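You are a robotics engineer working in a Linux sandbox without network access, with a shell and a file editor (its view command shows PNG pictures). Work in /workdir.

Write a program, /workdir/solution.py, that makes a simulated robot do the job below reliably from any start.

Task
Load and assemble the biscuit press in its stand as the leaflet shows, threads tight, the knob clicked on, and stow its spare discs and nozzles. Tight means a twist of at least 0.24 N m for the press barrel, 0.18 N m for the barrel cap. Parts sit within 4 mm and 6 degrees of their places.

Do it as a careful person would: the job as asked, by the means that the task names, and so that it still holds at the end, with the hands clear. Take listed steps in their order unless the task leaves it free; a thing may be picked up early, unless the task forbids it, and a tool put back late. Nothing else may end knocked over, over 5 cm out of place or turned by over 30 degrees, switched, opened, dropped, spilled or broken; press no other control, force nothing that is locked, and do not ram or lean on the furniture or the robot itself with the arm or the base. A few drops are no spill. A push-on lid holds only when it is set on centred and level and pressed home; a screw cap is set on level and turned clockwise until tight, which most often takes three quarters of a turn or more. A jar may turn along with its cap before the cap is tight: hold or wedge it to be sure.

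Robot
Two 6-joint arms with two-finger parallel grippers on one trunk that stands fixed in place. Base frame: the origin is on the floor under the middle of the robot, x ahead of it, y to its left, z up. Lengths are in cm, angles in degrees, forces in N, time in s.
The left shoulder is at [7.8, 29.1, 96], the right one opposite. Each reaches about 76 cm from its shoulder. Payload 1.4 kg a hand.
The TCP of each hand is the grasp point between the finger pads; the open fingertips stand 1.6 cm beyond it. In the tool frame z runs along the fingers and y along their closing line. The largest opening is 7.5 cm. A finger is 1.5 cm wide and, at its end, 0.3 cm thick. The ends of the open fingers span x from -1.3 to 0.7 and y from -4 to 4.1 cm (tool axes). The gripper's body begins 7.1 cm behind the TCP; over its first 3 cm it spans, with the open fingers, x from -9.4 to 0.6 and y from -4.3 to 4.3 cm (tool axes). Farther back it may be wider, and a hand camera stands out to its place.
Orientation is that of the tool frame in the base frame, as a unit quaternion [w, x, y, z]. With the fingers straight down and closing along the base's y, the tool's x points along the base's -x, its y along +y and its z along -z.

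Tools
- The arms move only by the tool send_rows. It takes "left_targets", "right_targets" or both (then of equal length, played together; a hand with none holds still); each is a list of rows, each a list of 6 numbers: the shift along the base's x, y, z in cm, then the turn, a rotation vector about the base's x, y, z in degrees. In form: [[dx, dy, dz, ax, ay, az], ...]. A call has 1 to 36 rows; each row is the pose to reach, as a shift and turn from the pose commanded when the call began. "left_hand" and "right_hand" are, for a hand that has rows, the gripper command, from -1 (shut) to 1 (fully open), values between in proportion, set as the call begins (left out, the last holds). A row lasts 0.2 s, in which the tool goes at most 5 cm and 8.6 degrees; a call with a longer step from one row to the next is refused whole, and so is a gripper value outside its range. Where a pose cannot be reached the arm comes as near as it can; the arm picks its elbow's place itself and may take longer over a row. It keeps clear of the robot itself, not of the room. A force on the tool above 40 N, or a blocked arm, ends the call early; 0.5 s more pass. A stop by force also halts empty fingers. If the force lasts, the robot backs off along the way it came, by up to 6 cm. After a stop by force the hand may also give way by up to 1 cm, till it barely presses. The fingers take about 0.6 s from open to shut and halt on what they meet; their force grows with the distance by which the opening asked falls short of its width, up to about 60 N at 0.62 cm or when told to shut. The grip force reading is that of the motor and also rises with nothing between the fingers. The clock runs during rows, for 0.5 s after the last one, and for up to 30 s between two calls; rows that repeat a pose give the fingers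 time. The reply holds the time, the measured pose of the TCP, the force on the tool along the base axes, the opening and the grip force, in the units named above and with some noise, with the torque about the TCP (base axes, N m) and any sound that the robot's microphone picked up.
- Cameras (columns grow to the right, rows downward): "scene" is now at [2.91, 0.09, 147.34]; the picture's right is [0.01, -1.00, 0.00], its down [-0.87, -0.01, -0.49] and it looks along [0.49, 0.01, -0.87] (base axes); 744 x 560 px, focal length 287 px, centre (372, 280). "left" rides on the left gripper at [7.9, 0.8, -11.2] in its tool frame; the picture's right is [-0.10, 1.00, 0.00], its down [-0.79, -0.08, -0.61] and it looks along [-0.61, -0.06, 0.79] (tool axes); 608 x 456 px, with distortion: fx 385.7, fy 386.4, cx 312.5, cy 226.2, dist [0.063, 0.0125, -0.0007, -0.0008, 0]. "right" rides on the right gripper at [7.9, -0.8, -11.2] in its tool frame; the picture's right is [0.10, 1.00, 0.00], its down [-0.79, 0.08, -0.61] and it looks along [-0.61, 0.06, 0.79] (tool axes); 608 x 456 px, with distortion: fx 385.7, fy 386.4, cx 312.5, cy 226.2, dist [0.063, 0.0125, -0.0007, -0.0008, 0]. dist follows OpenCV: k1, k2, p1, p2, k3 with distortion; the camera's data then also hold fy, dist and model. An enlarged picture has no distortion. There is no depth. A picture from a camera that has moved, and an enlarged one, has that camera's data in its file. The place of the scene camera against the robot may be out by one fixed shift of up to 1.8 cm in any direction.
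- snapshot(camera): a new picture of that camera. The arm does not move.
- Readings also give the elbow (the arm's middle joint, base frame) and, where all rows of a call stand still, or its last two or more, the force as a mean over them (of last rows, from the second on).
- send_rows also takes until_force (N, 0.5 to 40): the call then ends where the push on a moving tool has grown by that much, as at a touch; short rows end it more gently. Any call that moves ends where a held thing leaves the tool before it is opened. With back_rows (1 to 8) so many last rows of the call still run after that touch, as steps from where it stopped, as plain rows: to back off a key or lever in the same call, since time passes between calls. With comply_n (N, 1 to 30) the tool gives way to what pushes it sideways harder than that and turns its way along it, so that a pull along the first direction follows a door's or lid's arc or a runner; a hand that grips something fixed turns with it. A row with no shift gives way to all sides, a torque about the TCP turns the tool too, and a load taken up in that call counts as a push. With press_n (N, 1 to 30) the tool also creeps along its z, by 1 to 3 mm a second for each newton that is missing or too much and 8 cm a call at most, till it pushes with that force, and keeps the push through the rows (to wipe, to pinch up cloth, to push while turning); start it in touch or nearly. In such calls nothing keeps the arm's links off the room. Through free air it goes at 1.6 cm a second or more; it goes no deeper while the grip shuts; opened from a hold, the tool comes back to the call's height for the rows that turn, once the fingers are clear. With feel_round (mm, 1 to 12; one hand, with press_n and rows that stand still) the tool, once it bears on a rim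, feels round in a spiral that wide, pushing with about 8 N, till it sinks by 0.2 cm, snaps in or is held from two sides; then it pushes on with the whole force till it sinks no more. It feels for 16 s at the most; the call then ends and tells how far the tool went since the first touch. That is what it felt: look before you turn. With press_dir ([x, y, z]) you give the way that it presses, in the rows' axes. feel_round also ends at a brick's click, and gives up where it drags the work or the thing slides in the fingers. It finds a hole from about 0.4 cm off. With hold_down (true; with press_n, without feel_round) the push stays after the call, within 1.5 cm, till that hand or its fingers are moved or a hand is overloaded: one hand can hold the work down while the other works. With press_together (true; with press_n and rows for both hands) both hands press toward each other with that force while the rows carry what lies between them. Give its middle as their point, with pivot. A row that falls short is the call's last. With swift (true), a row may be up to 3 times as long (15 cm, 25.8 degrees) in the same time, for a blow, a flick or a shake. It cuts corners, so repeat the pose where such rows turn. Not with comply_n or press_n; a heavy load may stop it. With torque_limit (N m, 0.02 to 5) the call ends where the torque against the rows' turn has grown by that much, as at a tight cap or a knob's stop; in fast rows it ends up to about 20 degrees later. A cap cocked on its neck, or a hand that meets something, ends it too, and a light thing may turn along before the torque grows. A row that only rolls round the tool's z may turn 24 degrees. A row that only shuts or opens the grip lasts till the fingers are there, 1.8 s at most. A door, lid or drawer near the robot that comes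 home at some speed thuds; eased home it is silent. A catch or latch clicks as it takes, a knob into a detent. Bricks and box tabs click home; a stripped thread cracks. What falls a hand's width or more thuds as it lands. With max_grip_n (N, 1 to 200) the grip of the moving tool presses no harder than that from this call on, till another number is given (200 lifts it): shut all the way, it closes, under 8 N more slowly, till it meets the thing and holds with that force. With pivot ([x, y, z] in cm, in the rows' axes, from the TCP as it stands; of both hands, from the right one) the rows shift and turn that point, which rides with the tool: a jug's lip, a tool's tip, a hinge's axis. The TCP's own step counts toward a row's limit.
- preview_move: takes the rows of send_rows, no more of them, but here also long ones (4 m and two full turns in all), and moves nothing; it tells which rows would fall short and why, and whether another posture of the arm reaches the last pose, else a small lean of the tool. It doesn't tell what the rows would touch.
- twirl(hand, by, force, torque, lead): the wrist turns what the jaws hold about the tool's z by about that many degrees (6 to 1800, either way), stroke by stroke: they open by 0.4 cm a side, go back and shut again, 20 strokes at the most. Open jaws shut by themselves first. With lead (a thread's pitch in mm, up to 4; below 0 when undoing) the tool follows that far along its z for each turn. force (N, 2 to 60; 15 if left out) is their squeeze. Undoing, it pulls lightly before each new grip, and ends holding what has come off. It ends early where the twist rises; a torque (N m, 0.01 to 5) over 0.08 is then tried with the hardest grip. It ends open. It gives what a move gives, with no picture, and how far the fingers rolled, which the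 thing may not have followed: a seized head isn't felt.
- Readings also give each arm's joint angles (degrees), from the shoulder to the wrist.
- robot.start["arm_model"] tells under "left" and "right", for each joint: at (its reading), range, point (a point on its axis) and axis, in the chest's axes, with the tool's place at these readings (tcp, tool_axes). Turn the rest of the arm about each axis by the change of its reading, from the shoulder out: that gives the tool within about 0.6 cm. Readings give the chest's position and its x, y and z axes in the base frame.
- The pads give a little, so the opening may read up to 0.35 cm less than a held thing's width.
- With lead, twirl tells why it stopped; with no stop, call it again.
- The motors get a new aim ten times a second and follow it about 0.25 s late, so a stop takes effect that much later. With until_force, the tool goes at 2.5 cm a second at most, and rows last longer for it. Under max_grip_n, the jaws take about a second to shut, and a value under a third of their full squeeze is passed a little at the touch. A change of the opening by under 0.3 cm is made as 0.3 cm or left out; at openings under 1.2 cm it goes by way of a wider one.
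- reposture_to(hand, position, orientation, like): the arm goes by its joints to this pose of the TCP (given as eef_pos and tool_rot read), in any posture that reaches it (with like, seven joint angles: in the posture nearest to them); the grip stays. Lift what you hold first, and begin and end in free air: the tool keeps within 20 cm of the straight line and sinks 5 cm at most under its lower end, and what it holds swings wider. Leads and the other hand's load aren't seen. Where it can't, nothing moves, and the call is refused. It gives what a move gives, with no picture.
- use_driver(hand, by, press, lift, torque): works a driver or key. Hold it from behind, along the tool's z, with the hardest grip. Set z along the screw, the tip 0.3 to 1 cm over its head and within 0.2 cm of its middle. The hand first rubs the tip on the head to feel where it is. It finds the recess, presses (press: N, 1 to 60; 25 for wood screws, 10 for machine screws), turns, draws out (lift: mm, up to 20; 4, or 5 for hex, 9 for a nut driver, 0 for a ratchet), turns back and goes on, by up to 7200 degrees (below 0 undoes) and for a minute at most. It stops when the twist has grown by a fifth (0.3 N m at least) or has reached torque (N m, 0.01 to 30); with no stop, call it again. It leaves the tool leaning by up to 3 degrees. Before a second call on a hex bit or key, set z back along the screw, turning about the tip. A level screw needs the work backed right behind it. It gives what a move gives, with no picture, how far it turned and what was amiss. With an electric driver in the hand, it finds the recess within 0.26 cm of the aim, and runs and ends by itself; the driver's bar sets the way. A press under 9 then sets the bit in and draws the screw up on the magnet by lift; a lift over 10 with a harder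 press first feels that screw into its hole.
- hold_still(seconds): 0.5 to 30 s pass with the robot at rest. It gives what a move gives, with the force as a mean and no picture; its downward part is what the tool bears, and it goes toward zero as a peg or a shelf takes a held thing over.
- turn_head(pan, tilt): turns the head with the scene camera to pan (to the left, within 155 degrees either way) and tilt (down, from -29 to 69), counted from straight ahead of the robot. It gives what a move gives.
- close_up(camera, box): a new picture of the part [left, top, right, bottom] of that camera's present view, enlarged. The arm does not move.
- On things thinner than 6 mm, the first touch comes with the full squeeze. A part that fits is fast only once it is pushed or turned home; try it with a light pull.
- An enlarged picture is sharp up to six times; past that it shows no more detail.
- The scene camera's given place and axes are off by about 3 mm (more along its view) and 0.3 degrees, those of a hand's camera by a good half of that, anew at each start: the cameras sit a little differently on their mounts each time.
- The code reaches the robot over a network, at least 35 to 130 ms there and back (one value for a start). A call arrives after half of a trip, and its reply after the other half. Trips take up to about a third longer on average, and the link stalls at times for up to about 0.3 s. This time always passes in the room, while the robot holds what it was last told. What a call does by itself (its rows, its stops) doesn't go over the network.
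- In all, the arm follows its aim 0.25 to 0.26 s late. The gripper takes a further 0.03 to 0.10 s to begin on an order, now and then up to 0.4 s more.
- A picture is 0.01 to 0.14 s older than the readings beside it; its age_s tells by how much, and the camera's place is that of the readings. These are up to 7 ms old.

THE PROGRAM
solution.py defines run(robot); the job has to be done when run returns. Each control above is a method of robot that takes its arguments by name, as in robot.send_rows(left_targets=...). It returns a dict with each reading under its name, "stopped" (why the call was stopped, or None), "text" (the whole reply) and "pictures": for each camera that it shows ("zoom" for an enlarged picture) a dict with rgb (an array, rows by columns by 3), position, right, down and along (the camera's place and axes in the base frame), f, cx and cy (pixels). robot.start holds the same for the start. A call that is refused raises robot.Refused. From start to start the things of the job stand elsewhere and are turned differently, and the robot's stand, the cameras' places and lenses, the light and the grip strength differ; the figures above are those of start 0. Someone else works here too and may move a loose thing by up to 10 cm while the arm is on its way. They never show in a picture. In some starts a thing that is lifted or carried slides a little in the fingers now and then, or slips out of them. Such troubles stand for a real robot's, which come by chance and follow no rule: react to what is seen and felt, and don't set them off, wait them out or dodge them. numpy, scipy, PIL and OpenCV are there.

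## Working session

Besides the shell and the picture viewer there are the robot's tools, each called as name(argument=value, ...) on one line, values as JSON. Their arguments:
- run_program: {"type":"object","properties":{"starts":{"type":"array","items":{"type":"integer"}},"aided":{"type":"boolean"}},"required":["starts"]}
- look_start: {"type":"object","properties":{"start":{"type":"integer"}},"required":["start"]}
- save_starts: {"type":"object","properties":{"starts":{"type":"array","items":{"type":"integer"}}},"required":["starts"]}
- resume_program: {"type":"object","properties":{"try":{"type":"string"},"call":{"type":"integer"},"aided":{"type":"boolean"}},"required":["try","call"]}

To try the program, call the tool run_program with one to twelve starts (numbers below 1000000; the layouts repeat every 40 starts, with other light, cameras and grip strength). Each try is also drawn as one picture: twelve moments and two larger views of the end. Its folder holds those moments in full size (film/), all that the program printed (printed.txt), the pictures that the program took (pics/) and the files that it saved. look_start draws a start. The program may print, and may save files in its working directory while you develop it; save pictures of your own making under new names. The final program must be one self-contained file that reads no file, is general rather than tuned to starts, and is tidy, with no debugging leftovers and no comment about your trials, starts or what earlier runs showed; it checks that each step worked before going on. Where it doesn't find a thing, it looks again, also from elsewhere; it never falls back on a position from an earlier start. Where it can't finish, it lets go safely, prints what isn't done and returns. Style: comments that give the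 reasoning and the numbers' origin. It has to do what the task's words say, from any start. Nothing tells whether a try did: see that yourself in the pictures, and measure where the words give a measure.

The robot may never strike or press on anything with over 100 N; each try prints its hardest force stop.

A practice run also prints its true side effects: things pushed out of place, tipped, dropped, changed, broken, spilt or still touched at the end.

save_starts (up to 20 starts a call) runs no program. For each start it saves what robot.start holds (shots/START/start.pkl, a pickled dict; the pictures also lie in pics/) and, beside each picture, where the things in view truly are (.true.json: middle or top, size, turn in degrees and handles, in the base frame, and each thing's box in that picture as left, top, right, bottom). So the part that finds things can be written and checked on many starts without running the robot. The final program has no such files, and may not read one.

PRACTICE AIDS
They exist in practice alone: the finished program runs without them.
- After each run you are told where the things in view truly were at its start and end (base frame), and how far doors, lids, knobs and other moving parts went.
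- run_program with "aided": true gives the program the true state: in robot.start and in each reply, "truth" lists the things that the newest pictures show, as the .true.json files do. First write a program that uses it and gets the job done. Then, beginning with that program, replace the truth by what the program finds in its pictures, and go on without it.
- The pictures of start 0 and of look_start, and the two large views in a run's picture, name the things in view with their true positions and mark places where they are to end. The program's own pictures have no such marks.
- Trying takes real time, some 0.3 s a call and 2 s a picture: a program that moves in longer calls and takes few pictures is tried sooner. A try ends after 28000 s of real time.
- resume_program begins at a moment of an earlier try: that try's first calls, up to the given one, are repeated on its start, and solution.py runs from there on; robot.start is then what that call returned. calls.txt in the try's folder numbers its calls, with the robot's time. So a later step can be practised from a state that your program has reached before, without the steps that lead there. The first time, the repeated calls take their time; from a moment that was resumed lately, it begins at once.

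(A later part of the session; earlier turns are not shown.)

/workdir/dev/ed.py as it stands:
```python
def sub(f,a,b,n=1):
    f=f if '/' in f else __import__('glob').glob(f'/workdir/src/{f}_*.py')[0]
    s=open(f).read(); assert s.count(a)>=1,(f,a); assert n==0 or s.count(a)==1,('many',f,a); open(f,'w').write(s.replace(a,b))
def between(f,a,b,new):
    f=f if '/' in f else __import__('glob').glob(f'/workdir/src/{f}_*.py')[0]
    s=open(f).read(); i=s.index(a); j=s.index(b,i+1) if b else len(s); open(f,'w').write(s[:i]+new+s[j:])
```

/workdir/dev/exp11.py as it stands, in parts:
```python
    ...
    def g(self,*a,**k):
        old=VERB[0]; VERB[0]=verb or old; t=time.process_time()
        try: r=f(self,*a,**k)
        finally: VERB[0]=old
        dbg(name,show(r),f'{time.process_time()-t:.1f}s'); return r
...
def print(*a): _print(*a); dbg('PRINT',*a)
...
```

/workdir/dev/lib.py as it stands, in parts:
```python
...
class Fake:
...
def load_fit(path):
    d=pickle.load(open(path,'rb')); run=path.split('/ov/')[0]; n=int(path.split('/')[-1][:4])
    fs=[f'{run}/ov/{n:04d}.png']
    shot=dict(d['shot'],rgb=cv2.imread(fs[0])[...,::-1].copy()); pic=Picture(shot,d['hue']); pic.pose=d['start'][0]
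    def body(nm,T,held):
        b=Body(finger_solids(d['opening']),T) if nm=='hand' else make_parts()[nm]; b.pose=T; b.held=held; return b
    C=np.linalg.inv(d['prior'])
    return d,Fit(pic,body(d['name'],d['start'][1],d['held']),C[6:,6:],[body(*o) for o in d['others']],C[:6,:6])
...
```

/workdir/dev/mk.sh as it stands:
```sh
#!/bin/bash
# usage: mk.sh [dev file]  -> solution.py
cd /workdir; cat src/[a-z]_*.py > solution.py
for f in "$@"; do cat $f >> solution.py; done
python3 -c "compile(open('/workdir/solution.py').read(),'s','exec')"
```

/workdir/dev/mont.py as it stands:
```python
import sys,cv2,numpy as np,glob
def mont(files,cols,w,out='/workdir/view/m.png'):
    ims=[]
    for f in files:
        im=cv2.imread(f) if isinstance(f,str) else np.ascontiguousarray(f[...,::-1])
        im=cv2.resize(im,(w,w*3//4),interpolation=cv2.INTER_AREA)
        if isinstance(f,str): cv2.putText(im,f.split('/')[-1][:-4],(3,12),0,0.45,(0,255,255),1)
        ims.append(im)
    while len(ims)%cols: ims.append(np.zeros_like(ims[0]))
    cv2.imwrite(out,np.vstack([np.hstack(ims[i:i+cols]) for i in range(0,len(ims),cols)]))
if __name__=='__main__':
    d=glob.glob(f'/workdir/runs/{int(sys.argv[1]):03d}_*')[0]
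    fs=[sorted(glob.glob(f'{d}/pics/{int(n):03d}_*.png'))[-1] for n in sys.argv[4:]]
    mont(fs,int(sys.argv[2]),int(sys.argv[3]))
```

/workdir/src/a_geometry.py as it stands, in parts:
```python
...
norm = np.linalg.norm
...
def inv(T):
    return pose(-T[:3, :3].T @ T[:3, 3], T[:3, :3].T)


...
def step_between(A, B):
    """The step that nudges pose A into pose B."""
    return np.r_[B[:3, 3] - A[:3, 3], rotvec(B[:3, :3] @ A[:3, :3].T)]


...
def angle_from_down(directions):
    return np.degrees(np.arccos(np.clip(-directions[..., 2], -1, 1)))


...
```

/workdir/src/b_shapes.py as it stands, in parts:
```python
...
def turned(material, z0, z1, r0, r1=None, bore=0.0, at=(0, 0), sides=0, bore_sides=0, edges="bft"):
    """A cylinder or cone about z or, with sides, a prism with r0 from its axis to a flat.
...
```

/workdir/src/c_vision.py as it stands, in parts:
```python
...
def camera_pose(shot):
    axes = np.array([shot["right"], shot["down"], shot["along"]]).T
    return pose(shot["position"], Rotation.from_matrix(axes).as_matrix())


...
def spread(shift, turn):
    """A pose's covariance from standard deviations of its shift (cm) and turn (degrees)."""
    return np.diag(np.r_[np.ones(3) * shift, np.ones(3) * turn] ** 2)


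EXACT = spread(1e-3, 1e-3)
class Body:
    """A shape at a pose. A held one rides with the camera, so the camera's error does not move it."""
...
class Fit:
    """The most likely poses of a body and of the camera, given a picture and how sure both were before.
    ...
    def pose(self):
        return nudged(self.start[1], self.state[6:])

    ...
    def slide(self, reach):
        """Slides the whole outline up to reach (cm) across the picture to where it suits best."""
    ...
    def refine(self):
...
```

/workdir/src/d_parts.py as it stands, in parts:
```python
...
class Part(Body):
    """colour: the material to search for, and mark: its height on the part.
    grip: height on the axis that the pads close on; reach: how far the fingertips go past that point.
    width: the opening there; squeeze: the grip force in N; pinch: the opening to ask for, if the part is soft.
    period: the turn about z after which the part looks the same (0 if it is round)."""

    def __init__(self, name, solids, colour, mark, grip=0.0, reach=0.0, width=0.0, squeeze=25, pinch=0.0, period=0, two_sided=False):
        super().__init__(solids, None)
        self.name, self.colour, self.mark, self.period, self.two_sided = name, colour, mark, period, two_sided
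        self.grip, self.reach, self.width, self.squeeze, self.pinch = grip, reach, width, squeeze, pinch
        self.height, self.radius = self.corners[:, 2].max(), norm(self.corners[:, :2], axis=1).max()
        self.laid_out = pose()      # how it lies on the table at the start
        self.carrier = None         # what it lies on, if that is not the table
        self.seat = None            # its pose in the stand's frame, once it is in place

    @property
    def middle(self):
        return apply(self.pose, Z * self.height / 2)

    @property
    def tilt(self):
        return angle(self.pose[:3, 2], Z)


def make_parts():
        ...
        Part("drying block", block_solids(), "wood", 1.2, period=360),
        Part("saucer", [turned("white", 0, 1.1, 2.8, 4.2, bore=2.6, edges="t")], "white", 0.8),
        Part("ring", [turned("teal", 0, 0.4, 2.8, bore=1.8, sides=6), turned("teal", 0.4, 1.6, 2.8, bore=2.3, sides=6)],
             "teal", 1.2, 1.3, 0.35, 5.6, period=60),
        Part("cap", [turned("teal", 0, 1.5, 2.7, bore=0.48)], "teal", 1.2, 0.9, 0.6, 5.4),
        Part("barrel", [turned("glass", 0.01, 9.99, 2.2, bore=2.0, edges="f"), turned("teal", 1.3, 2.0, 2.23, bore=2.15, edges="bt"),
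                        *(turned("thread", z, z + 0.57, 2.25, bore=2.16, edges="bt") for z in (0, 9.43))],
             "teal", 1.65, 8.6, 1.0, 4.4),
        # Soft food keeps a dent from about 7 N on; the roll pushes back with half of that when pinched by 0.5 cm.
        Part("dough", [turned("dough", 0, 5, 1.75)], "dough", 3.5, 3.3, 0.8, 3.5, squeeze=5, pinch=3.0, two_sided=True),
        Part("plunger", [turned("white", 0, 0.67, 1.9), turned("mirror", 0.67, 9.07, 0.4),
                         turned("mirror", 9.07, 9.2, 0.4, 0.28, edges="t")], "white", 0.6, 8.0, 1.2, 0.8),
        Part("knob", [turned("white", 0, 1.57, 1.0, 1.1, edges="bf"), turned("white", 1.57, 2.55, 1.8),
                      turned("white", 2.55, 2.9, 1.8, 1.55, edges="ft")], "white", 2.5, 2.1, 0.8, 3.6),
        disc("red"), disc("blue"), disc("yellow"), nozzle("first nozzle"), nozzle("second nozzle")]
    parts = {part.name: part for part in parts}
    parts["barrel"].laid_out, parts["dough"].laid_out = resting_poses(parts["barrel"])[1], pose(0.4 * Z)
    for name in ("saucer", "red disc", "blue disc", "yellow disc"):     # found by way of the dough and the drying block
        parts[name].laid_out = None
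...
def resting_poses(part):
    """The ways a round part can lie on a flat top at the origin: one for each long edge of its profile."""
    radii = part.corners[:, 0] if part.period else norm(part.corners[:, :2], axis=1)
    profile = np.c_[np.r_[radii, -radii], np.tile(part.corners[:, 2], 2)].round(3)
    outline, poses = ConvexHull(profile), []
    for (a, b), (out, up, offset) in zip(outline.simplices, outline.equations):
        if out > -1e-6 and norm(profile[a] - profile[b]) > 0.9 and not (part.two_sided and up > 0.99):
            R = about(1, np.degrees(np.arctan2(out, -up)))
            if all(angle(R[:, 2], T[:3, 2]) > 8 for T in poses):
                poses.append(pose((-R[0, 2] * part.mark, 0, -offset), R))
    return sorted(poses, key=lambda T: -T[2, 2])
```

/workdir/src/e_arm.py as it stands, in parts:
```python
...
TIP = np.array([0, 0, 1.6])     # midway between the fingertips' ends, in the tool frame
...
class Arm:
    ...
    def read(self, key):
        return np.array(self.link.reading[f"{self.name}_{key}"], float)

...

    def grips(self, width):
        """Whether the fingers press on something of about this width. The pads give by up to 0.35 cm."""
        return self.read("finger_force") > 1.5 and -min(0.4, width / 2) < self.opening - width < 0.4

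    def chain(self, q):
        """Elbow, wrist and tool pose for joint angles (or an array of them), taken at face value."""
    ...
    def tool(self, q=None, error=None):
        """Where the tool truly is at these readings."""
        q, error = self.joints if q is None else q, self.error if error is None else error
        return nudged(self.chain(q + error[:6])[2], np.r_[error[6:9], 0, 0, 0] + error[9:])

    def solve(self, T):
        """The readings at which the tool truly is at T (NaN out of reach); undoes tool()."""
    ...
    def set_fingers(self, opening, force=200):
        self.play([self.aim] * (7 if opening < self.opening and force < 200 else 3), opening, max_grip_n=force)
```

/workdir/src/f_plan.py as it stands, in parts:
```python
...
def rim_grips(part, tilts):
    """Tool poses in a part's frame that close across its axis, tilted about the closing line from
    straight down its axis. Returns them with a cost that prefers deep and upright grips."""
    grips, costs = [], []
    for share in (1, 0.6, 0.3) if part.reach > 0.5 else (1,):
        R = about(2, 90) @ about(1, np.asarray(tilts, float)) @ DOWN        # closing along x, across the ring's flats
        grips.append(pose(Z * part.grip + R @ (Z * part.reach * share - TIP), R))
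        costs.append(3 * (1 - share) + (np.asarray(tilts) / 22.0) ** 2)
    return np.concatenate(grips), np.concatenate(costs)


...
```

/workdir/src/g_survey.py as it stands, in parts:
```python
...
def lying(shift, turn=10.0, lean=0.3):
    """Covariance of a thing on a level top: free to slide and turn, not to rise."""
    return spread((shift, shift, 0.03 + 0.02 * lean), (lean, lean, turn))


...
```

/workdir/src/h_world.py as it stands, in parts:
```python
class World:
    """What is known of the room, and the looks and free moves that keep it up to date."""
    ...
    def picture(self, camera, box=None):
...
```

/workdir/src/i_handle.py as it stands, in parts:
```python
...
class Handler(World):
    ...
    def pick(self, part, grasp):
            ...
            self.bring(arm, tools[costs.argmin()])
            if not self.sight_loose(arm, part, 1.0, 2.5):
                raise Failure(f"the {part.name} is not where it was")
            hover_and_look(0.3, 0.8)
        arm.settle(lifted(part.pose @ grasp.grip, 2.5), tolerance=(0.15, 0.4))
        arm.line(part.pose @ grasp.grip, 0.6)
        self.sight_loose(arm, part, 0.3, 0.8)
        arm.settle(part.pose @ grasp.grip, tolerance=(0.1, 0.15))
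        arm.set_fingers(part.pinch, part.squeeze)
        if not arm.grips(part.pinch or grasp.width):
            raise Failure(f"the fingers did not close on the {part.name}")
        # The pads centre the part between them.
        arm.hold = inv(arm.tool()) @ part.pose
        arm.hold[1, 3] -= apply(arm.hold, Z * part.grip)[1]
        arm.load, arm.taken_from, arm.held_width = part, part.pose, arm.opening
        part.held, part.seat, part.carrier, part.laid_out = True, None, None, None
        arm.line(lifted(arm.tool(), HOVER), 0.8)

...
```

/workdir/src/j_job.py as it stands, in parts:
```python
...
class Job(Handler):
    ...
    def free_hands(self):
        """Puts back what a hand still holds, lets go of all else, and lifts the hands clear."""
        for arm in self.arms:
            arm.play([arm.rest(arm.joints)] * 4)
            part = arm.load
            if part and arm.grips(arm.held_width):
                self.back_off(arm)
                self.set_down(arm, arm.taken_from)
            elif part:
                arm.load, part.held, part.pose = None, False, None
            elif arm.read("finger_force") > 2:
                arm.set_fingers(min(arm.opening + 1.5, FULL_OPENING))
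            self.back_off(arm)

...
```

View /workdir/view/m.png

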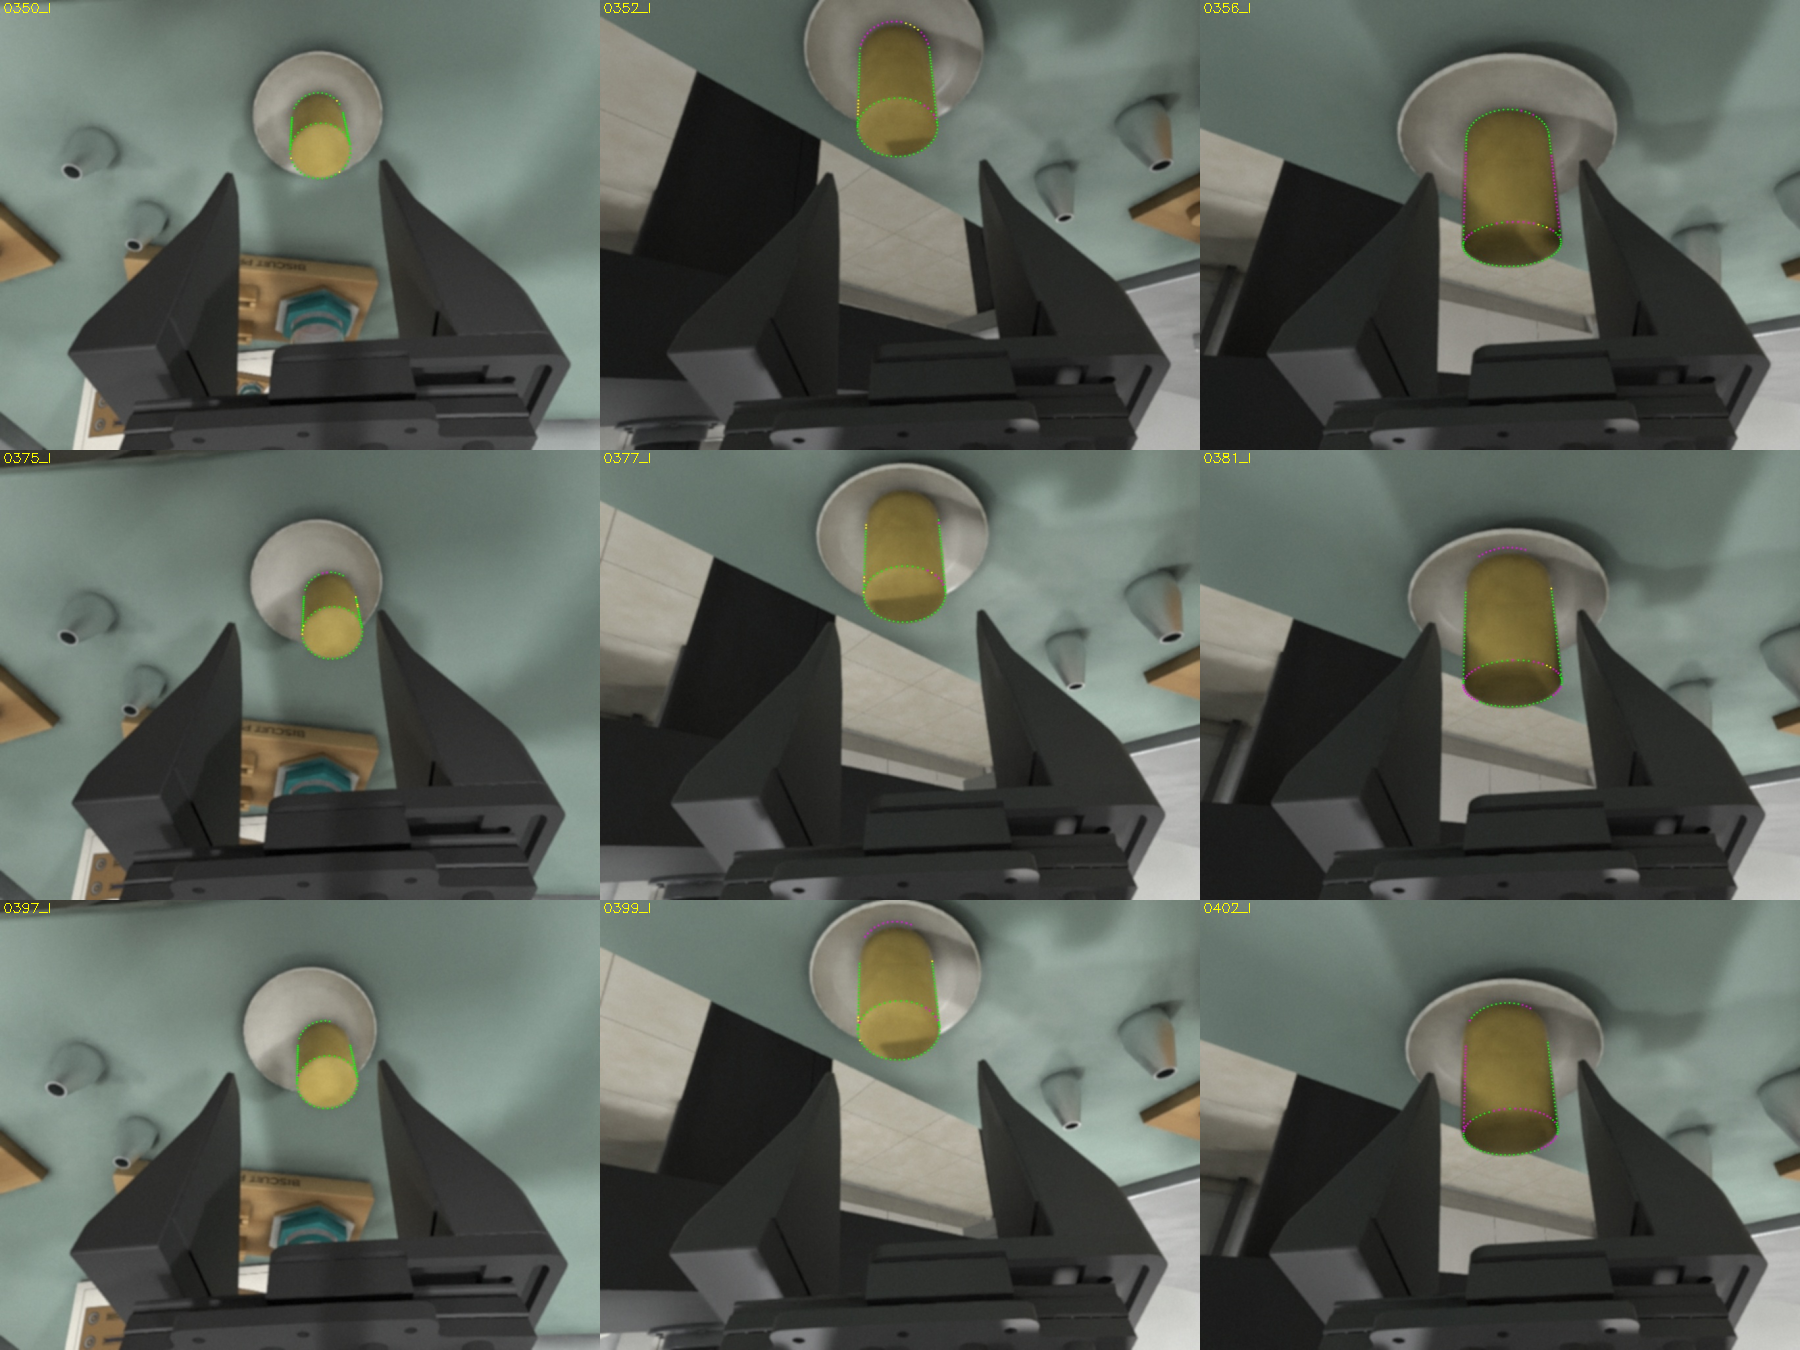

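```bash
cd /workdir; python3 - <<'EOF'
import json,glob,collections
S=collections.defaultdict(set)
for f in sorted(glob.glob('shots/*/pics/*scene*.true.json')):
    d=json.load(open(f)); d=d if isinstance(d,list) else d.get('things',d)
    for t in d:
        S[t['name']].add(tuple(t.get('size',[])))
for k,v in S.items(): print(k,sorted(v)[:6],len(v))
EOF
grep -h "fingers" runs/*/dbg.txt | awk '$NF+0<8 && $NF+0>0.5' | head -20; grep -n "max_grip_n.: [1-9][,}]" runs/*/calls.txt | head -5; sed -n '362,363p;383,384p' runs/032_start1/calls.txt | cut -c1-300
```

```text
press stand [(21.0, 9.5, 3.8)] 1
six-sided end ring [(5.6, 6.5, 1.6)] 1
pattern disc [(4.4, 4.4, 0.4)] 1
chilled dough roll [(3.5, 3.5, 5.0)] 1
plunger [(3.8, 3.8, 9.2)] 1
piping nozzle [(2.5, 2.4, 3.8)] 1
press barrel [(4.5, 4.5, 10.0)] 1
barrel cap [(5.4, 5.4, 1.5)] 1
plunger knob [(3.6, 3.6, 2.9)] 1
saucer [(8.4, 8.2, 1.1)] 1
drying block [(14.0, 8.0, 2.8)] 1
pineapple biscuit [(3.0, 3.0, 2.1)] 1
leaflet [(42.0, 19.3, 26.5)] 1
biscuit sheet [(19.0, 12.5, 0.8)] 1
tub lid [(17.5, 12.5, 3.5)] 1
[155] ['t: 321.2', 'fingers rolled: 200.0', 'strokes: 3']
[157] ['t: 388.3', 'fingers rolled: 50.0', 'strokes: 3']
[159] ['t: 463.9', 'fingers rolled: 79.0', 'strokes: 3']
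[161] ['t: 524.4', 'fingers rolled: 67.0', 'strokes: 2']
[338]   fingers 0 -> 2.83 4.6
[337]   fingers 0 -> 2.83 5.1
[388]   fingers 0 -> 2.7 6.7
[362]   fingers 3.0 -> 2.95 1.0
362 650.2 s send_rows
363 651.6 s send_rows
383 686.6 s send_rows
384 688.0 s send_rows
```

```bash
cd /workdir; for r in 22 23 24 25 26 31; do grep -H -B3 -A6 "fingers 0 -> [23]\.[0-9]* [0-9]\.[0-9]$" runs/0${r}_*/dbg.txt | grep -i -e dough -e fingers | cut -c1-200; done
```

```text
runs/023_start9/dbg.txt-[332]   sight dough True sc 0.71 seen 25 cam [-0.02  0.03  0.15  0.29 -0.29 -0.  ] body [-0.14 -0.08 -0.01 -0.29  0.3  -2.12]
runs/023_start9/dbg.txt:[338]   fingers 0 -> 2.83 4.6
runs/024_start9/dbg.txt-[332]   sight dough True sc 0.71 seen 25 cam [-0.03 -0.01  0.12  0.28 -0.21  0.  ] body [-0.07 -0.03 -0.01 -0.28  0.22 -1.39]
runs/024_start9/dbg.txt:[337]   fingers 0 -> 2.83 5.1
runs/024_start9/dbg.txt-[340]   sight_load dough True sc 0.38 seen 18 cam [-0.  0.  0.  0.  0. -0.] body [ 0.06 -0.17 -0.19  0.25  0.26  0.01]
runs/031_start1/dbg.txt-[383]   sight dough True sc 0.48 seen 26 cam [-0.01  0.    0.15  0.4  -0.45 -0.02] body [-0.22 -0.22 -0.   -0.4   0.46 -2.48]
runs/031_start1/dbg.txt:[388]   fingers 0 -> 2.7 6.7
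runs/031_start1/dbg.txt-[391]   sight_load dough True sc 0.25 seen 20 cam [ 0.  0.  0.  0. -0.  0.] body [-0.29 -0.21 -0.47 -0.77  2.3   1.37]
```

```bash
cd /workdir; cat dev/lib.py | head -80; python3 - <<'EOF'
import cv2,numpy as np
ims=[]
for n,c in (('0350',(320,125)),('0375',(333,165)),('0397',(330,168)),('0422',(330,168)),('0448',(330,168))):
    im=cv2.imread(f'/workdir/runs/032_start1/ov/{n}.png'); 
    ims.append(cv2.resize(im[max(c[1]-75,0):c[1]+75,c[0]-60:c[0]+60],(360,450),interpolation=cv2.INTER_CUBIC))
a=np.hstack(ims); ims=[]
for n in ('0356','0381','0402','0428','0451'):
    im=cv2.imread(f'/workdir/runs/032_start1/ov/{n}.png'); ims.append(cv2.resize(im[60:300,216:408],(360,450),interpolation=cv2.INTER_CUBIC))
cv2.imwrite('/workdir/view/m.png',np.vstack([a,np.hstack(ims)]))
EOF
```

```text
import glob,pickle,sys,time,json
for _f in sorted(glob.glob('/workdir/src/[a-z]_*.py')): exec(compile(open(_f).read(),_f,'exec'))
sys.path.insert(0,'/workdir/dev')
from mont import mont
np.set_printoptions(precision=2,suppress=True,linewidth=200)
exec(open('/workdir/dev/draw.py').read())
class Fake:
    def __init__(s,n): s.start=pickle.load(open(f'/workdir/shots/{n}/start.pkl','rb'))
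def load_log(n): return pickle.load(open(glob.glob(f'/workdir/runs/{n:03d}_*')[0]+'/log.pkl','rb'))
def load_fit(path):
    d=pickle.load(open(path,'rb')); run=path.split('/ov/')[0]; n=int(path.split('/')[-1][:4])
    fs=[f'{run}/ov/{n:04d}.png']
    shot=dict(d['shot'],rgb=cv2.imread(fs[0])[...,::-1].copy()); pic=Picture(shot,d['hue']); pic.pose=d['start'][0]
    def body(nm,T,held):
        b=Body(finger_solids(d['opening']),T) if nm=='hand' else make_parts()[nm]; b.pose=T; b.held=held; return b
    C=np.linalg.inv(d['prior'])
    return d,Fit(pic,body(d['name'],d['start'][1],d['held']),C[6:,6:],[body(*o) for o in d['others']],C[:6,:6])
def layout(n):
    T={}
    for c in ('scene','left','right'):
        for t in json.load(open(f'/workdir/shots/{n}/pics/000_{c}.true.json'))['things']:
            T[(t['name'],tuple(t['centre']))]=t
    return list(T.values())
def stand_of(n):
    t=[t for t in layout(n) if t['name']=='press stand']
    return upright((*t[0]['centre'][:2],73),t[0]['yaw']) if t else None
```

View /workdir/view/m.png

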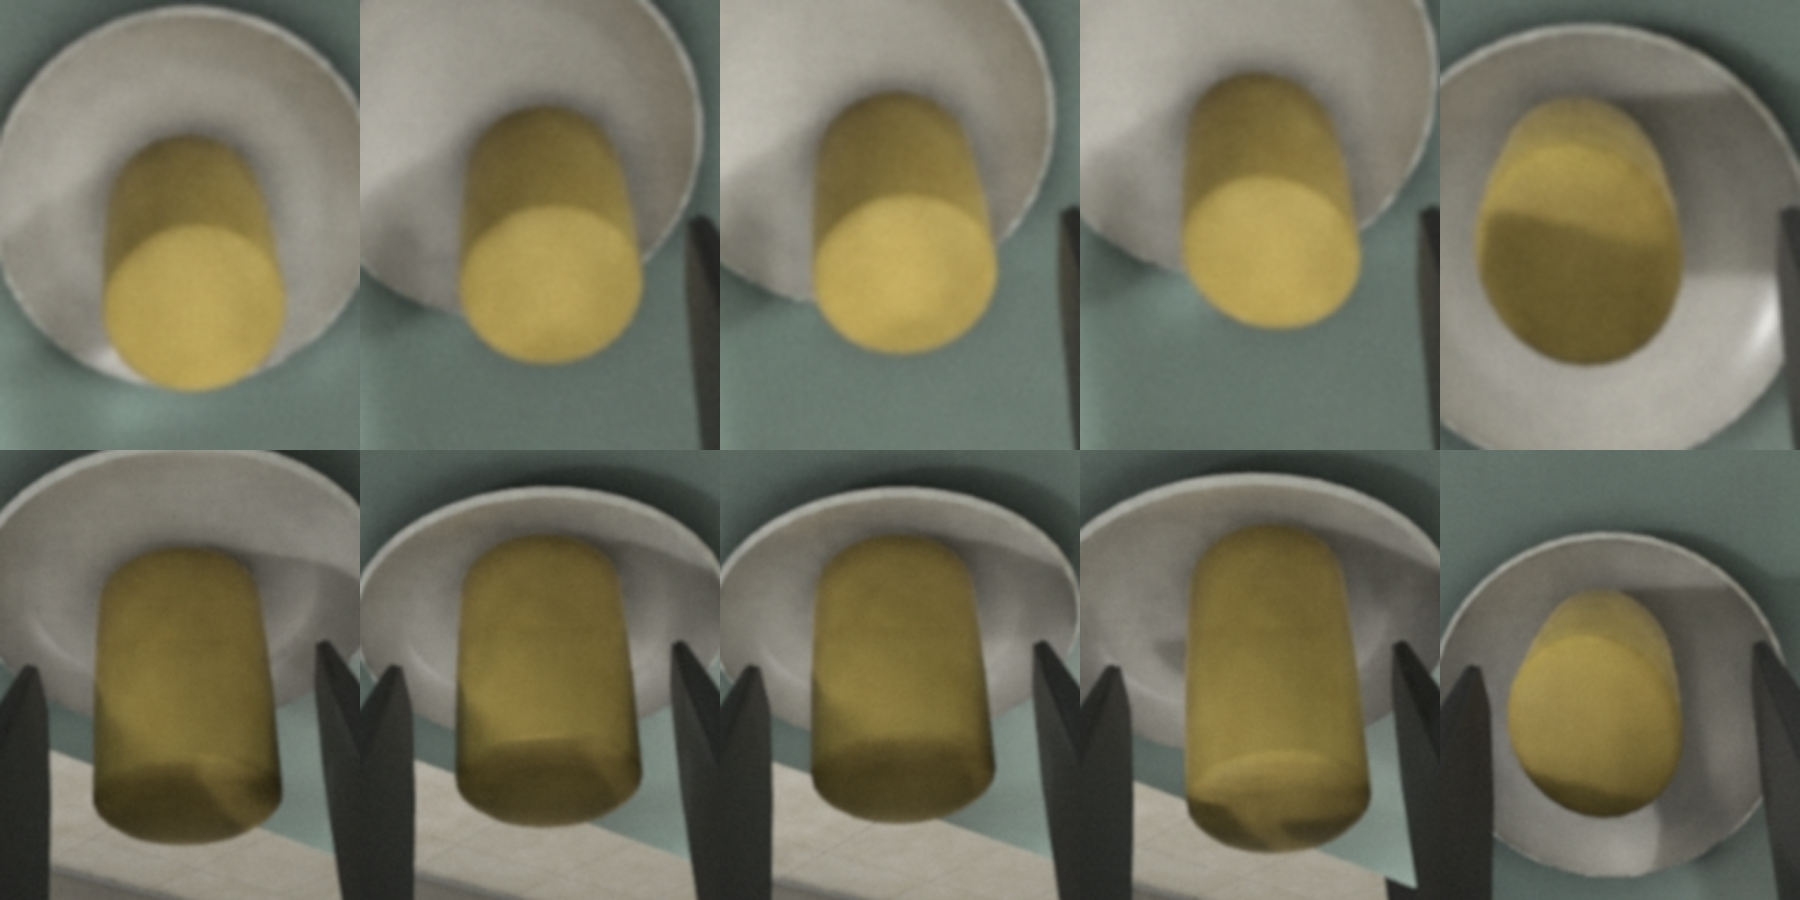

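```bash
cd /workdir; cat > dev/an27.py <<'EOF'
exec(open('/workdir/dev/lib.py').read())
for f in sorted(glob.glob('runs/0[23]*/ov/*.pkl')):
    d=pickle.load(open(f,'rb'))
    if d['name']!='dough' or d['held'] or not d['truth']: continue
    if '032' in f and int(f.split('/')[-1][:4])>360: continue
    d,fit=load_fit(f)
    t=[t for t in d['truth'] if 'dough' in t['name']]
    if not t: continue
    out=[]
    for r,h in ((1.75,5),(1.70,5),(1.65,5),(1.75,4.85),(1.70,4.85),(1.65,4.85)):
        b=Body([turned('dough',0,h,r)],d['start'][1]); g=Fit(fit.picture,b,lying(2,8,0.3),fit.others,EXACT).slide(1).refine()
        out.append(f"{g.score:.2f} {g.pose[:2,3]}")
    print(f[5:],t[0]['centre'],'cam',d['start'][0][:3,3],angle_from_down(d['start'][0][:3,2]).round(),d['start'][1][2,3].round(2)); print('     ',*out)
EOF
python3 dev/an27.py | head -60
```

```text
Traceback (most recent call last):
  File "/workdir/dev/an27.py", line 4, in <module>
    if d['name']!='dough' or d['held'] or not d['truth']: continue
                                              ~^^^^^^^^^
KeyError: 'truth'
```

```bash
cd /workdir; sed -i "s/ or not d\['truth'\]: continue/: continue/; s/t=\[t for t in d\['truth'\] if 'dough' in t\['name'\]\]/t=[t for t in d.get('truth') or [] if 'dough' in t['name']] or [dict(centre=None)]/" dev/an27.py; python3 dev/an27.py | head -60
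```

```text
023_start9/ov/0328_0.pkl None cam [33.61 17.1  95.98] 38.0 74.06
      0.54 [30.06  9.44] 0.70 [30.07  9.5 ] 0.63 [30.01  9.51] 0.77 [30.03  9.39] 0.71 [30.03  9.45] 0.54 [30.    9.49]
023_start9/ov/0332_0.pkl None cam [33.51 16.72 90.73] 38.0 74.05
      0.70 [29.89  9.22] 0.71 [29.89  9.28] 0.51 [29.87  9.33] 0.75 [29.89  9.21] 0.63 [29.88  9.29] 0.43 [29.83  9.32]
024_start9/ov/0328_0.pkl None cam [33.49 17.2  95.95] 38.0 74.06
      0.62 [29.99  9.41] 0.71 [30.01  9.5 ] 0.64 [29.97  9.52] 0.77 [29.98  9.4 ] 0.73 [29.97  9.46] 0.62 [29.96  9.51]
024_start9/ov/0332_0.pkl None cam [33.55 16.69 90.72] 38.0 74.05
      0.70 [29.91  9.29] 0.69 [29.91  9.35] 0.50 [29.87  9.4 ] 0.76 [29.91  9.28] 0.63 [29.9   9.36] 0.43 [29.85  9.38]
024_start9/ov/0370_1.pkl None cam [ 51.01   7.86 103.78] 38.0 76.67
      0.33 [44.56  3.68] 0.36 [44.5   3.64] 0.35 [44.46  3.61] 0.33 [44.5   3.64] 0.35 [44.45  3.61] 0.37 [44.39  3.57]
031_start1/ov/0350_0.pkl [32.7, 5.4, 75.9] cam [23.01  5.81 98.68] 37.0 74.2
      0.53 [33.2   5.69] 0.69 [33.07  5.69] 0.71 [33.02  5.69] 0.58 [33.2   5.69] 0.72 [33.11  5.69] 0.66 [33.05  5.7 ]
031_start1/ov/0352_0.pkl [32.7, 5.4, 75.9] cam [41.74 14.23 92.14] 60.0 74.17
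      0.60 [33.18  5.38] 0.63 [33.26  5.46] 0.34 [33.17  5.37] 0.77 [33.02  5.21] 0.63 [33.08  5.29] 0.40 [33.1   5.32]
031_start1/ov/0356_0.pkl [32.7, 5.4, 75.9] cam [41.75 13.81 86.36] 61.0 74.15
      0.56 [32.94  5.3 ] 0.40 [33.04  5.36] 0.36 [33.02  5.3 ] 0.67 [32.95  5.32] 0.43 [33.04  5.39] 0.29 [33.06  5.29]
031_start1/ov/0377_0.pkl [34.4, 7.1, 75.9] cam [23.93  7.71 97.8 ] 37.0 74.2
      0.60 [35.08  7.65] 0.67 [35.03  7.65] 0.44 [35.03  7.65] 0.72 [35.14  7.65] 0.69 [35.09  7.65] 0.42 [35.06  7.66]
031_start1/ov/0379_0.pkl [34.4, 7.1, 75.9] cam [43.59 16.22 91.9 ] 59.0 74.18
      0.66 [34.82  7.29] 0.65 [34.91  7.38] 0.46 [34.76  7.31] 0.81 [34.67  7.14] 0.62 [34.74  7.22] 0.45 [34.72  7.27]
031_start1/ov/0383_0.pkl [34.4, 7.1, 75.9] cam [43.49 15.6  86.93] 60.0 74.17
      0.62 [34.6   7.04] 0.37 [34.54  7.03] 0.32 [34.6  7.1] 0.63 [34.58  7.03] 0.40 [34.64  7.08] 0.34 [34.68  6.99]
032_start1/ov/0350_0.pkl [32.7, 5.4, 75.9] cam [23.02  5.9  98.59] 38.0 74.2
      0.52 [33.23  5.76] 0.63 [33.08  5.76] 0.64 [33.04  5.77] 0.57 [33.23  5.76] 0.71 [33.13  5.76] 0.59 [33.08  5.77]
032_start1/ov/0352_0.pkl [32.7, 5.4, 75.9] cam [41.79 14.24 90.92] 60.0 74.17
      0.62 [33.2   5.42] 0.64 [33.3   5.53] 0.39 [33.23  5.44] 0.71 [33.06  5.28] 0.60 [33.13  5.36] 0.39 [33.13  5.38]
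032_start1/ov/0356_0.pkl [32.7, 5.4, 75.9] cam [41.72 13.69 85.21] 61.0 74.16
      0.54 [32.77  5.08] 0.43 [32.81  5.16] 0.36 [32.9  5.2] 0.58 [32.87  5.18] 0.43 [32.9   5.27] 0.36 [32.81  5.28]
```

```bash
cd /workdir; cat > dev/an27.py <<'EOF'
exec(open('/workdir/dev/lib.py').read())
fs=['runs/024_start9/ov/0328_0.pkl','runs/024_start9/ov/0332_0.pkl','runs/031_start1/ov/0350_0.pkl','runs/031_start1/ov/0352_0.pkl','runs/031_start1/ov/0356_0.pkl','runs/032_start1/ov/0352_0.pkl','runs/032_start1/ov/0356_0.pkl']
F=[load_fit(f) for f in fs]
def shape(re,rm,h,k=1.2): return [turned('dough',0,k,re,rm,edges='bf'),turned('dough',k,h-k,rm,edges='f'),turned('dough',h-k,h,rm,re,edges='ft')]
for re,rm,h in [(re,rm,h) for h in (4.8,4.9,5.0) for re,rm in ((1.75,1.75),(1.7,1.75),(1.65,1.75),(1.7,1.8),(1.75,1.8))]:
    sc=[];ps=[]
    for d,fit in F:
        b=Body(shape(re,rm,h),d['start'][1]); g=Fit(fit.picture,b,spread(2,(1,1,5)),fit.others,EXACT).slide(1).refine().refine()
        sc.append(g.score); ps.append(g.pose[:3,3])
    print(re,rm,h,np.mean(sc).round(3),np.array(sc),'z',np.array(ps)[:,2]-[d['stand'][2,3] for d,_ in F])
EOF
python3 dev/an27.py | head -60
```

```text
Traceback (most recent call last):
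  File "/workdir/dev/an27.py", line 10, in <module>
    print(re,rm,h,np.mean(sc).round(3),np.array(sc),'z',np.array(ps)[:,2]-[d['stand'][2,3] for d,_ in F])
                                                                           ~^^^^^^^^^
KeyError: 'stand'
```

```bash
cd /workdir; sed -i "s/\[d\['stand'\]\[2,3\] for d,_ in F\]/[d['start'][1][2,3] for d,_ in F]/" dev/an27.py; python3 dev/an27.py | head -60
```

```text
1.75 1.75 4.8 0.781 [0.82 0.79 0.73 0.78 0.8  0.77 0.77] z [-0.17  0.17 -0.54 -0.05  0.31 -0.05  0.34]
1.7 1.75 4.8 0.783 [0.8  0.82 0.71 0.8  0.79 0.78 0.78] z [ 0.15  0.4  -0.19  0.18  0.42  0.16  0.44]
1.65 1.75 4.8 0.772 [0.8  0.8  0.71 0.77 0.77 0.78 0.77] z [0.46 0.61 0.19 0.41 0.53 0.37 0.52]
1.7 1.8 4.8 0.772 [0.8  0.81 0.71 0.77 0.78 0.75 0.78] z [-0.02  0.29 -0.36  0.09  0.37  0.08  0.38]
1.75 1.8 4.8 0.786 [0.8  0.83 0.72 0.79 0.8  0.78 0.78] z [-0.34  0.08 -0.74 -0.16  0.25 -0.15  0.3 ]
1.75 1.75 4.9 0.756 [0.8  0.76 0.73 0.78 0.74 0.78 0.69] z [-0.27  0.07 -0.64 -0.18  0.17 -0.18  0.21]
1.7 1.75 4.9 0.781 [0.8  0.82 0.72 0.79 0.79 0.78 0.75] z [ 0.04  0.29 -0.31  0.06  0.3   0.04  0.31]
1.65 1.75 4.9 0.756 [0.8  0.8  0.69 0.76 0.75 0.77 0.72] z [0.36 0.5  0.07 0.27 0.41 0.23 0.39]
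1.7 1.8 4.9 0.775 [0.81 0.8  0.71 0.78 0.78 0.78 0.77] z [-0.13  0.18 -0.48 -0.05  0.24 -0.06  0.26]
1.75 1.8 4.9 0.785 [0.8  0.83 0.71 0.8  0.8  0.78 0.78] z [-0.44 -0.03 -0.87 -0.29  0.13 -0.27  0.18]
1.75 1.75 5.0 0.723 [0.82 0.74 0.72 0.78 0.62 0.77 0.6 ] z [-0.4  -0.01 -0.75 -0.31  0.03 -0.3   0.06]
1.7 1.75 5.0 0.753 [0.81 0.82 0.71 0.79 0.68 0.8  0.66] z [-0.06  0.19 -0.42 -0.07  0.21 -0.08  0.22]
1.65 1.75 5.0 0.739 [0.81 0.79 0.71 0.76 0.69 0.76 0.65] z [ 0.25  0.38 -0.03  0.15  0.3   0.11  0.3 ]
1.7 1.8 5.0 0.763 [0.8  0.79 0.7  0.77 0.75 0.77 0.75] z [-0.24  0.06 -0.59 -0.19  0.11 -0.2   0.13]
1.75 1.8 5.0 0.782 [0.8  0.82 0.71 0.8  0.79 0.78 0.77] z [-0.55 -0.14 -0.97 -0.41  0.01 -0.4   0.05]
```

```bash
cd /workdir; cat > dev/an27.py <<'EOF'
exec(open('/workdir/dev/lib.py').read())
fs=['runs/031_start1/ov/0350_0.pkl','runs/031_start1/ov/0352_0.pkl','runs/031_start1/ov/0356_0.pkl','runs/032_start1/ov/0352_0.pkl','runs/032_start1/ov/0356_0.pkl']
st=pickle.load(open('runs/031_start1/state_347.pkl','rb'))
w=World(Fake(1)); arm=w.arms[0]; mount0=arm.mount.copy(); A=st['arms'][0]
print(A['error'],np.sqrt(np.diag(A['doubt'])))
F=[]
for f in fs:
    d,fit=load_fit(f); arm.error=np.zeros(15); q=arm.solve(camera_pose(d['shot'])@inv(mount0))
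    e=A['error'].copy(); e[9:]=0; fit.picture.pose=arm.tool(q,e)@A['mount']; print(step_between(fit.picture.pose,d['start'][0])); F.append((d,fit))
ts=[t for t in F[0][0]['truth'] if 'stand' in t['name']][0]; sh=st['parts']['stand']['pose'][:3,3]-(*ts['centre'][:2],73); print('shift',sh)
P=np.array([32.7,5.4,73.4])+sh; print('expected',P)
def shape(re,rm,h,k=1.2): return [turned('dough',0,k,re,rm,edges='bf'),turned('dough',k,h-k,rm,edges='f'),turned('dough',h-k,h,rm,re,edges='ft')]
for re,rm,h in [(re,rm,h) for h in (4.8,4.9,5.0) for re,rm in ((1.75,1.75),(1.7,1.75),(1.65,1.75),(1.7,1.7))]:
    sc=[];ps=[]
    for d,fit in F:
        b=Body(shape(re,rm,h),pose(P)); g=Fit(fit.picture,b,spread(2,(1,1,5)),fit.others,EXACT).slide(1).refine().refine()
        sc.append(g.score); ps.append(g.pose[:3,3]-P)
    print(re,rm,h,np.mean(sc).round(3),*[p for p in ps])
EOF
python3 dev/an27.py | head -60
```

```text
[-1.32 -0.41  0.3  -0.38  0.11  0.87 -0.15 -0.11  0.67 -0.1  -0.05 -0.09 -0.13 -1.06  0.02] [0.34 0.5  0.73 0.52 0.14 0.36 0.21 0.26 0.28 0.1  0.11 0.07 0.22 0.21 0.24]
[-0.08  0.02 -0.04  0.02 -0.21  0.01]
[ 0.18 -0.04  0.3   0.02  0.12  0.13]
[ 0.19  0.01  0.56  0.72 -0.18  0.11]
[ 0.17 -0.05  0.26  0.07  0.16  0.14]
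[ 0.18 -0.02  0.48  0.49 -0.05  0.07]
shift [0.79 0.83 0.81]
expected [33.49  6.23 74.21]
1.75 1.75 4.8 0.759 [-0.14 -0.58 -0.53] [-0.67 -1.   -0.4 ] [-0.7  -0.96 -0.18] [-0.63 -0.95 -0.36] [-0.72 -1.01 -0.1 ]
1.7 1.75 4.8 0.775 [-0.3  -0.58 -0.19] [-0.54 -0.88 -0.17] [-0.58 -0.86 -0.06] [-0.51 -0.82 -0.15] [-0.61 -0.91 -0.01]
1.65 1.75 4.8 0.765 [-0.47 -0.58  0.19] [-0.41 -0.74  0.07] [-0.49 -0.76  0.04] [-0.38 -0.69  0.06] [-0.52 -0.81  0.06]
1.7 1.7 4.8 0.716 [-0.38 -0.58  0.03] [-0.49 -0.82 -0.06] [-0.56 -0.83 -0.03] [-0.46 -0.77 -0.05] [-0.62 -0.91  0.  ]
1.75 1.75 4.9 0.743 [-0.1  -0.58 -0.64] [-0.72 -1.06 -0.53] [-0.78 -1.05 -0.31] [-0.69 -1.01 -0.49] [-0.82 -1.11 -0.24]
1.7 1.75 4.9 0.767 [-0.26 -0.59 -0.31] [-0.59 -0.93 -0.29] [-0.65 -0.92 -0.18] [-0.56 -0.87 -0.27] [-0.69 -0.98 -0.14]
1.65 1.75 4.9 0.741 [-0.44 -0.58  0.09] [-0.47 -0.8  -0.07] [-0.56 -0.82 -0.08] [-0.44 -0.75 -0.08] [-0.61 -0.89 -0.07]
1.7 1.7 4.9 0.677 [-0.35 -0.58 -0.08] [-0.54 -0.87 -0.18] [-0.55 -0.84 -0.14] [-0.5  -0.81 -0.17] [-0.71 -1.   -0.15]
1.75 1.75 5.0 0.695 [-0.07 -0.58 -0.75] [-0.77 -1.11 -0.65] [-0.84 -1.11 -0.45] [-0.73 -1.05 -0.61] [-0.94 -1.22 -0.4 ]
1.7 1.75 5.0 0.73 [-0.23 -0.59 -0.41] [-0.64 -0.98 -0.41] [-0.62 -0.9  -0.27] [-0.6  -0.92 -0.39] [-0.67 -0.96 -0.23]
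1.65 1.75 5.0 0.716 [-0.4  -0.58 -0.03] [-0.52 -0.86 -0.2 ] [-0.56 -0.83 -0.18] [-0.49 -0.81 -0.2 ] [-0.57 -0.86 -0.15]
1.7 1.7 5.0 0.635 [-0.31 -0.58 -0.19] [-0.59 -0.92 -0.31] [-0.52 -0.81 -0.22] [-0.51 -0.83 -0.28] [-0.7  -1.   -0.26]
```

```bash
cd /workdir; cat > /tmp/e1.py <<'EOF'
exec(open('/workdir/dev/ed.py').read())
sub('d','''; pinch: the opening to ask for, if the part is soft.
''','''; give: how much less the opening may read.
''')
sub('d','squeeze=25, pinch=0.0, period=0','squeeze=25, give=0.4, period=0')
sub('d','self.grip, self.reach, self.width, self.squeeze, self.pinch = grip, reach, width, squeeze, pinch','self.grip, self.reach, self.width, self.squeeze, self.give = grip, reach, width, squeeze, give')
between('d','        # Soft food keeps','        Part("plunger"','''        # Soft food keeps a dent from about 7 N on, and a light grip comes out 2 to 3 N harder than asked.
        Part("dough", [turned("dough", 0, 1.2, 1.67, 1.75, edges="bf"), turned("dough", 1.2, 3.65, 1.75, edges="f"),
                       turned("dough", 3.65, 4.85, 1.75, 1.67, edges="ft")],
             "dough", 3.5, 3.3, 0.8, 3.5, squeeze=2, give=1.0, two_sided=True),
''')
sub('e','''    def grips(self, width):
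        """Whether the fingers press on something of about this width. The pads give by up to 0.35 cm."""
        return self.read("finger_force") > 1.5 and -min(0.4, width / 2) < self.opening - width < 0.4

''','')
sub('e','7 if opening < self.opening and force < 200 else 3','7 if opening == 0 else 3')
sub('i','''        arm.set_fingers(part.pinch, part.squeeze)
        if not arm.grips(part.pinch or grasp.width):''','''        arm.set_fingers(0, part.squeeze)
        if not -min(part.give, grasp.width / 2) < arm.opening - grasp.width < 0.3:''')
sub('j','''            if part and arm.grips(arm.held_width):''','''            if part and arm.opening > arm.held_width / 2:''')
sub('f','''        grips.append(pose(Z * part.grip + R @ (Z * part.reach * share - TIP), R))''','''        # The pads widen backward, so the middle of a deep grip lies behind the TCP.
        grips.append(pose(Z * part.grip + R @ (np.array([0.3, 0, 1]) * part.reach * share - TIP), R))''')
EOF
python3 /tmp/e1.py; dev/mk.sh dev/dbg.py dev/exp11.py; python3 - <<'EOF'
exec(open('/workdir/dev/lib.py').read())
p=make_parts()['dough']; print([T[:3,2:].T.round(2).tolist() for T in resting_poses(p)])
EOF
```

```text
[[[0.0, 0.0, 1.0], [-0.0, 0.0, -0.0]], [[1.0, 0.0, 0.07], [-3.49, 0.0, 1.68]]]
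```

```bash
cd /workdir; cat > /tmp/e1.py <<'EOF'
exec(open('/workdir/dev/ed.py').read())
sub('d','''    for (a, b), (out, up, offset) in zip(outline.simplices, outline.equations):
        if out > -1e-6 and norm(profile[a] - profile[b]) > 0.9 and not (part.two_sided and up > 0.99):''','''    lengths = norm(np.diff(profile[outline.simplices], axis=1)[:, 0], axis=1)
    for length, (out, up, offset) in sorted(zip(lengths, outline.equations), key=lambda edge: -edge[0]):
        if out > -1e-6 and length > 0.9 and not (part.two_sided and up > 0.99):''')
EOF
python3 /tmp/e1.py; dev/mk.sh dev/dbg.py dev/exp11.py; python3 - <<'EOF'
exec(open('/workdir/dev/lib.py').read())
for n,p in make_parts().items():
    if p.width: print(n,[T[:3,2:].T.round(2).tolist() for T in resting_poses(p)])
EOF
```

```text
ring [[[-0.0, 0.0, 1.0], [0.0, 0.0, -0.0]], [[1.0, 0.0, 0.0], [-1.2, 0.0, 2.8]], [[-0.0, 0.0, -1.0], [0.0, 0.0, 1.6]]]
cap [[[-0.0, 0.0, 1.0], [0.0, 0.0, -0.0]], [[1.0, 0.0, 0.0], [-1.2, 0.0, 2.72]], [[-0.0, 0.0, -1.0], [0.0, 0.0, 1.5]]]
barrel [[[-0.0, 0.0, 1.0], [0.0, 0.0, -0.0]], [[1.0, 0.0, 0.0], [-1.65, 0.0, 2.27]], [[-0.0, 0.0, -1.0], [0.0, 0.0, 10.0]]]
dough [[[0.0, 0.0, 1.0], [-0.0, 0.0, -0.0]], [[1.0, 0.0, 0.0], [-3.5, 0.0, 1.76]]]
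plunger [[[-0.0, 0.0, 1.0], [0.0, 0.0, -0.0]], [[0.98, 0.0, -0.18], [-0.59, 0.0, 2.0]]]
knob [[[0.0, 0.0, 1.0], [-0.0, 0.0, -0.0]], [[0.89, 0.0, 0.46], [-2.22, 0.0, 0.9]], [[1.0, 0.0, 0.0], [-2.5, 0.0, 1.82]], [[-0.0, 0.0, -1.0], [0.0, 0.0, 2.9]]]
red disc [[[-0.0, 0.0, 1.0], [0.0, 0.0, -0.0]]]
blue disc [[[-0.0, 0.0, 1.0], [0.0, 0.0, -0.0]]]
yellow disc [[[-0.0, 0.0, 1.0], [0.0, 0.0, -0.0]]]
first nozzle [[[-0.0, 0.0, 1.0], [0.0, 0.0, -0.0]], [[1.0, 0.0, 0.0], [-2.6, 0.0, 1.26]], [[0.96, 0.0, -0.27], [-2.5, 0.0, 1.56]], [[-0.0, 0.0, -1.0], [0.0, 0.0, 3.8]]]
second nozzle [[[-0.0, 0.0, 1.0], [0.0, 0.0, -0.0]], [[1.0, 0.0, 0.0], [-2.6, 0.0, 1.26]], [[0.96, 0.0, -0.27], [-2.5, 0.0, 1.56]], [[-0.0, 0.0, -1.0], [0.0, 0.0, 3.8]]]
```

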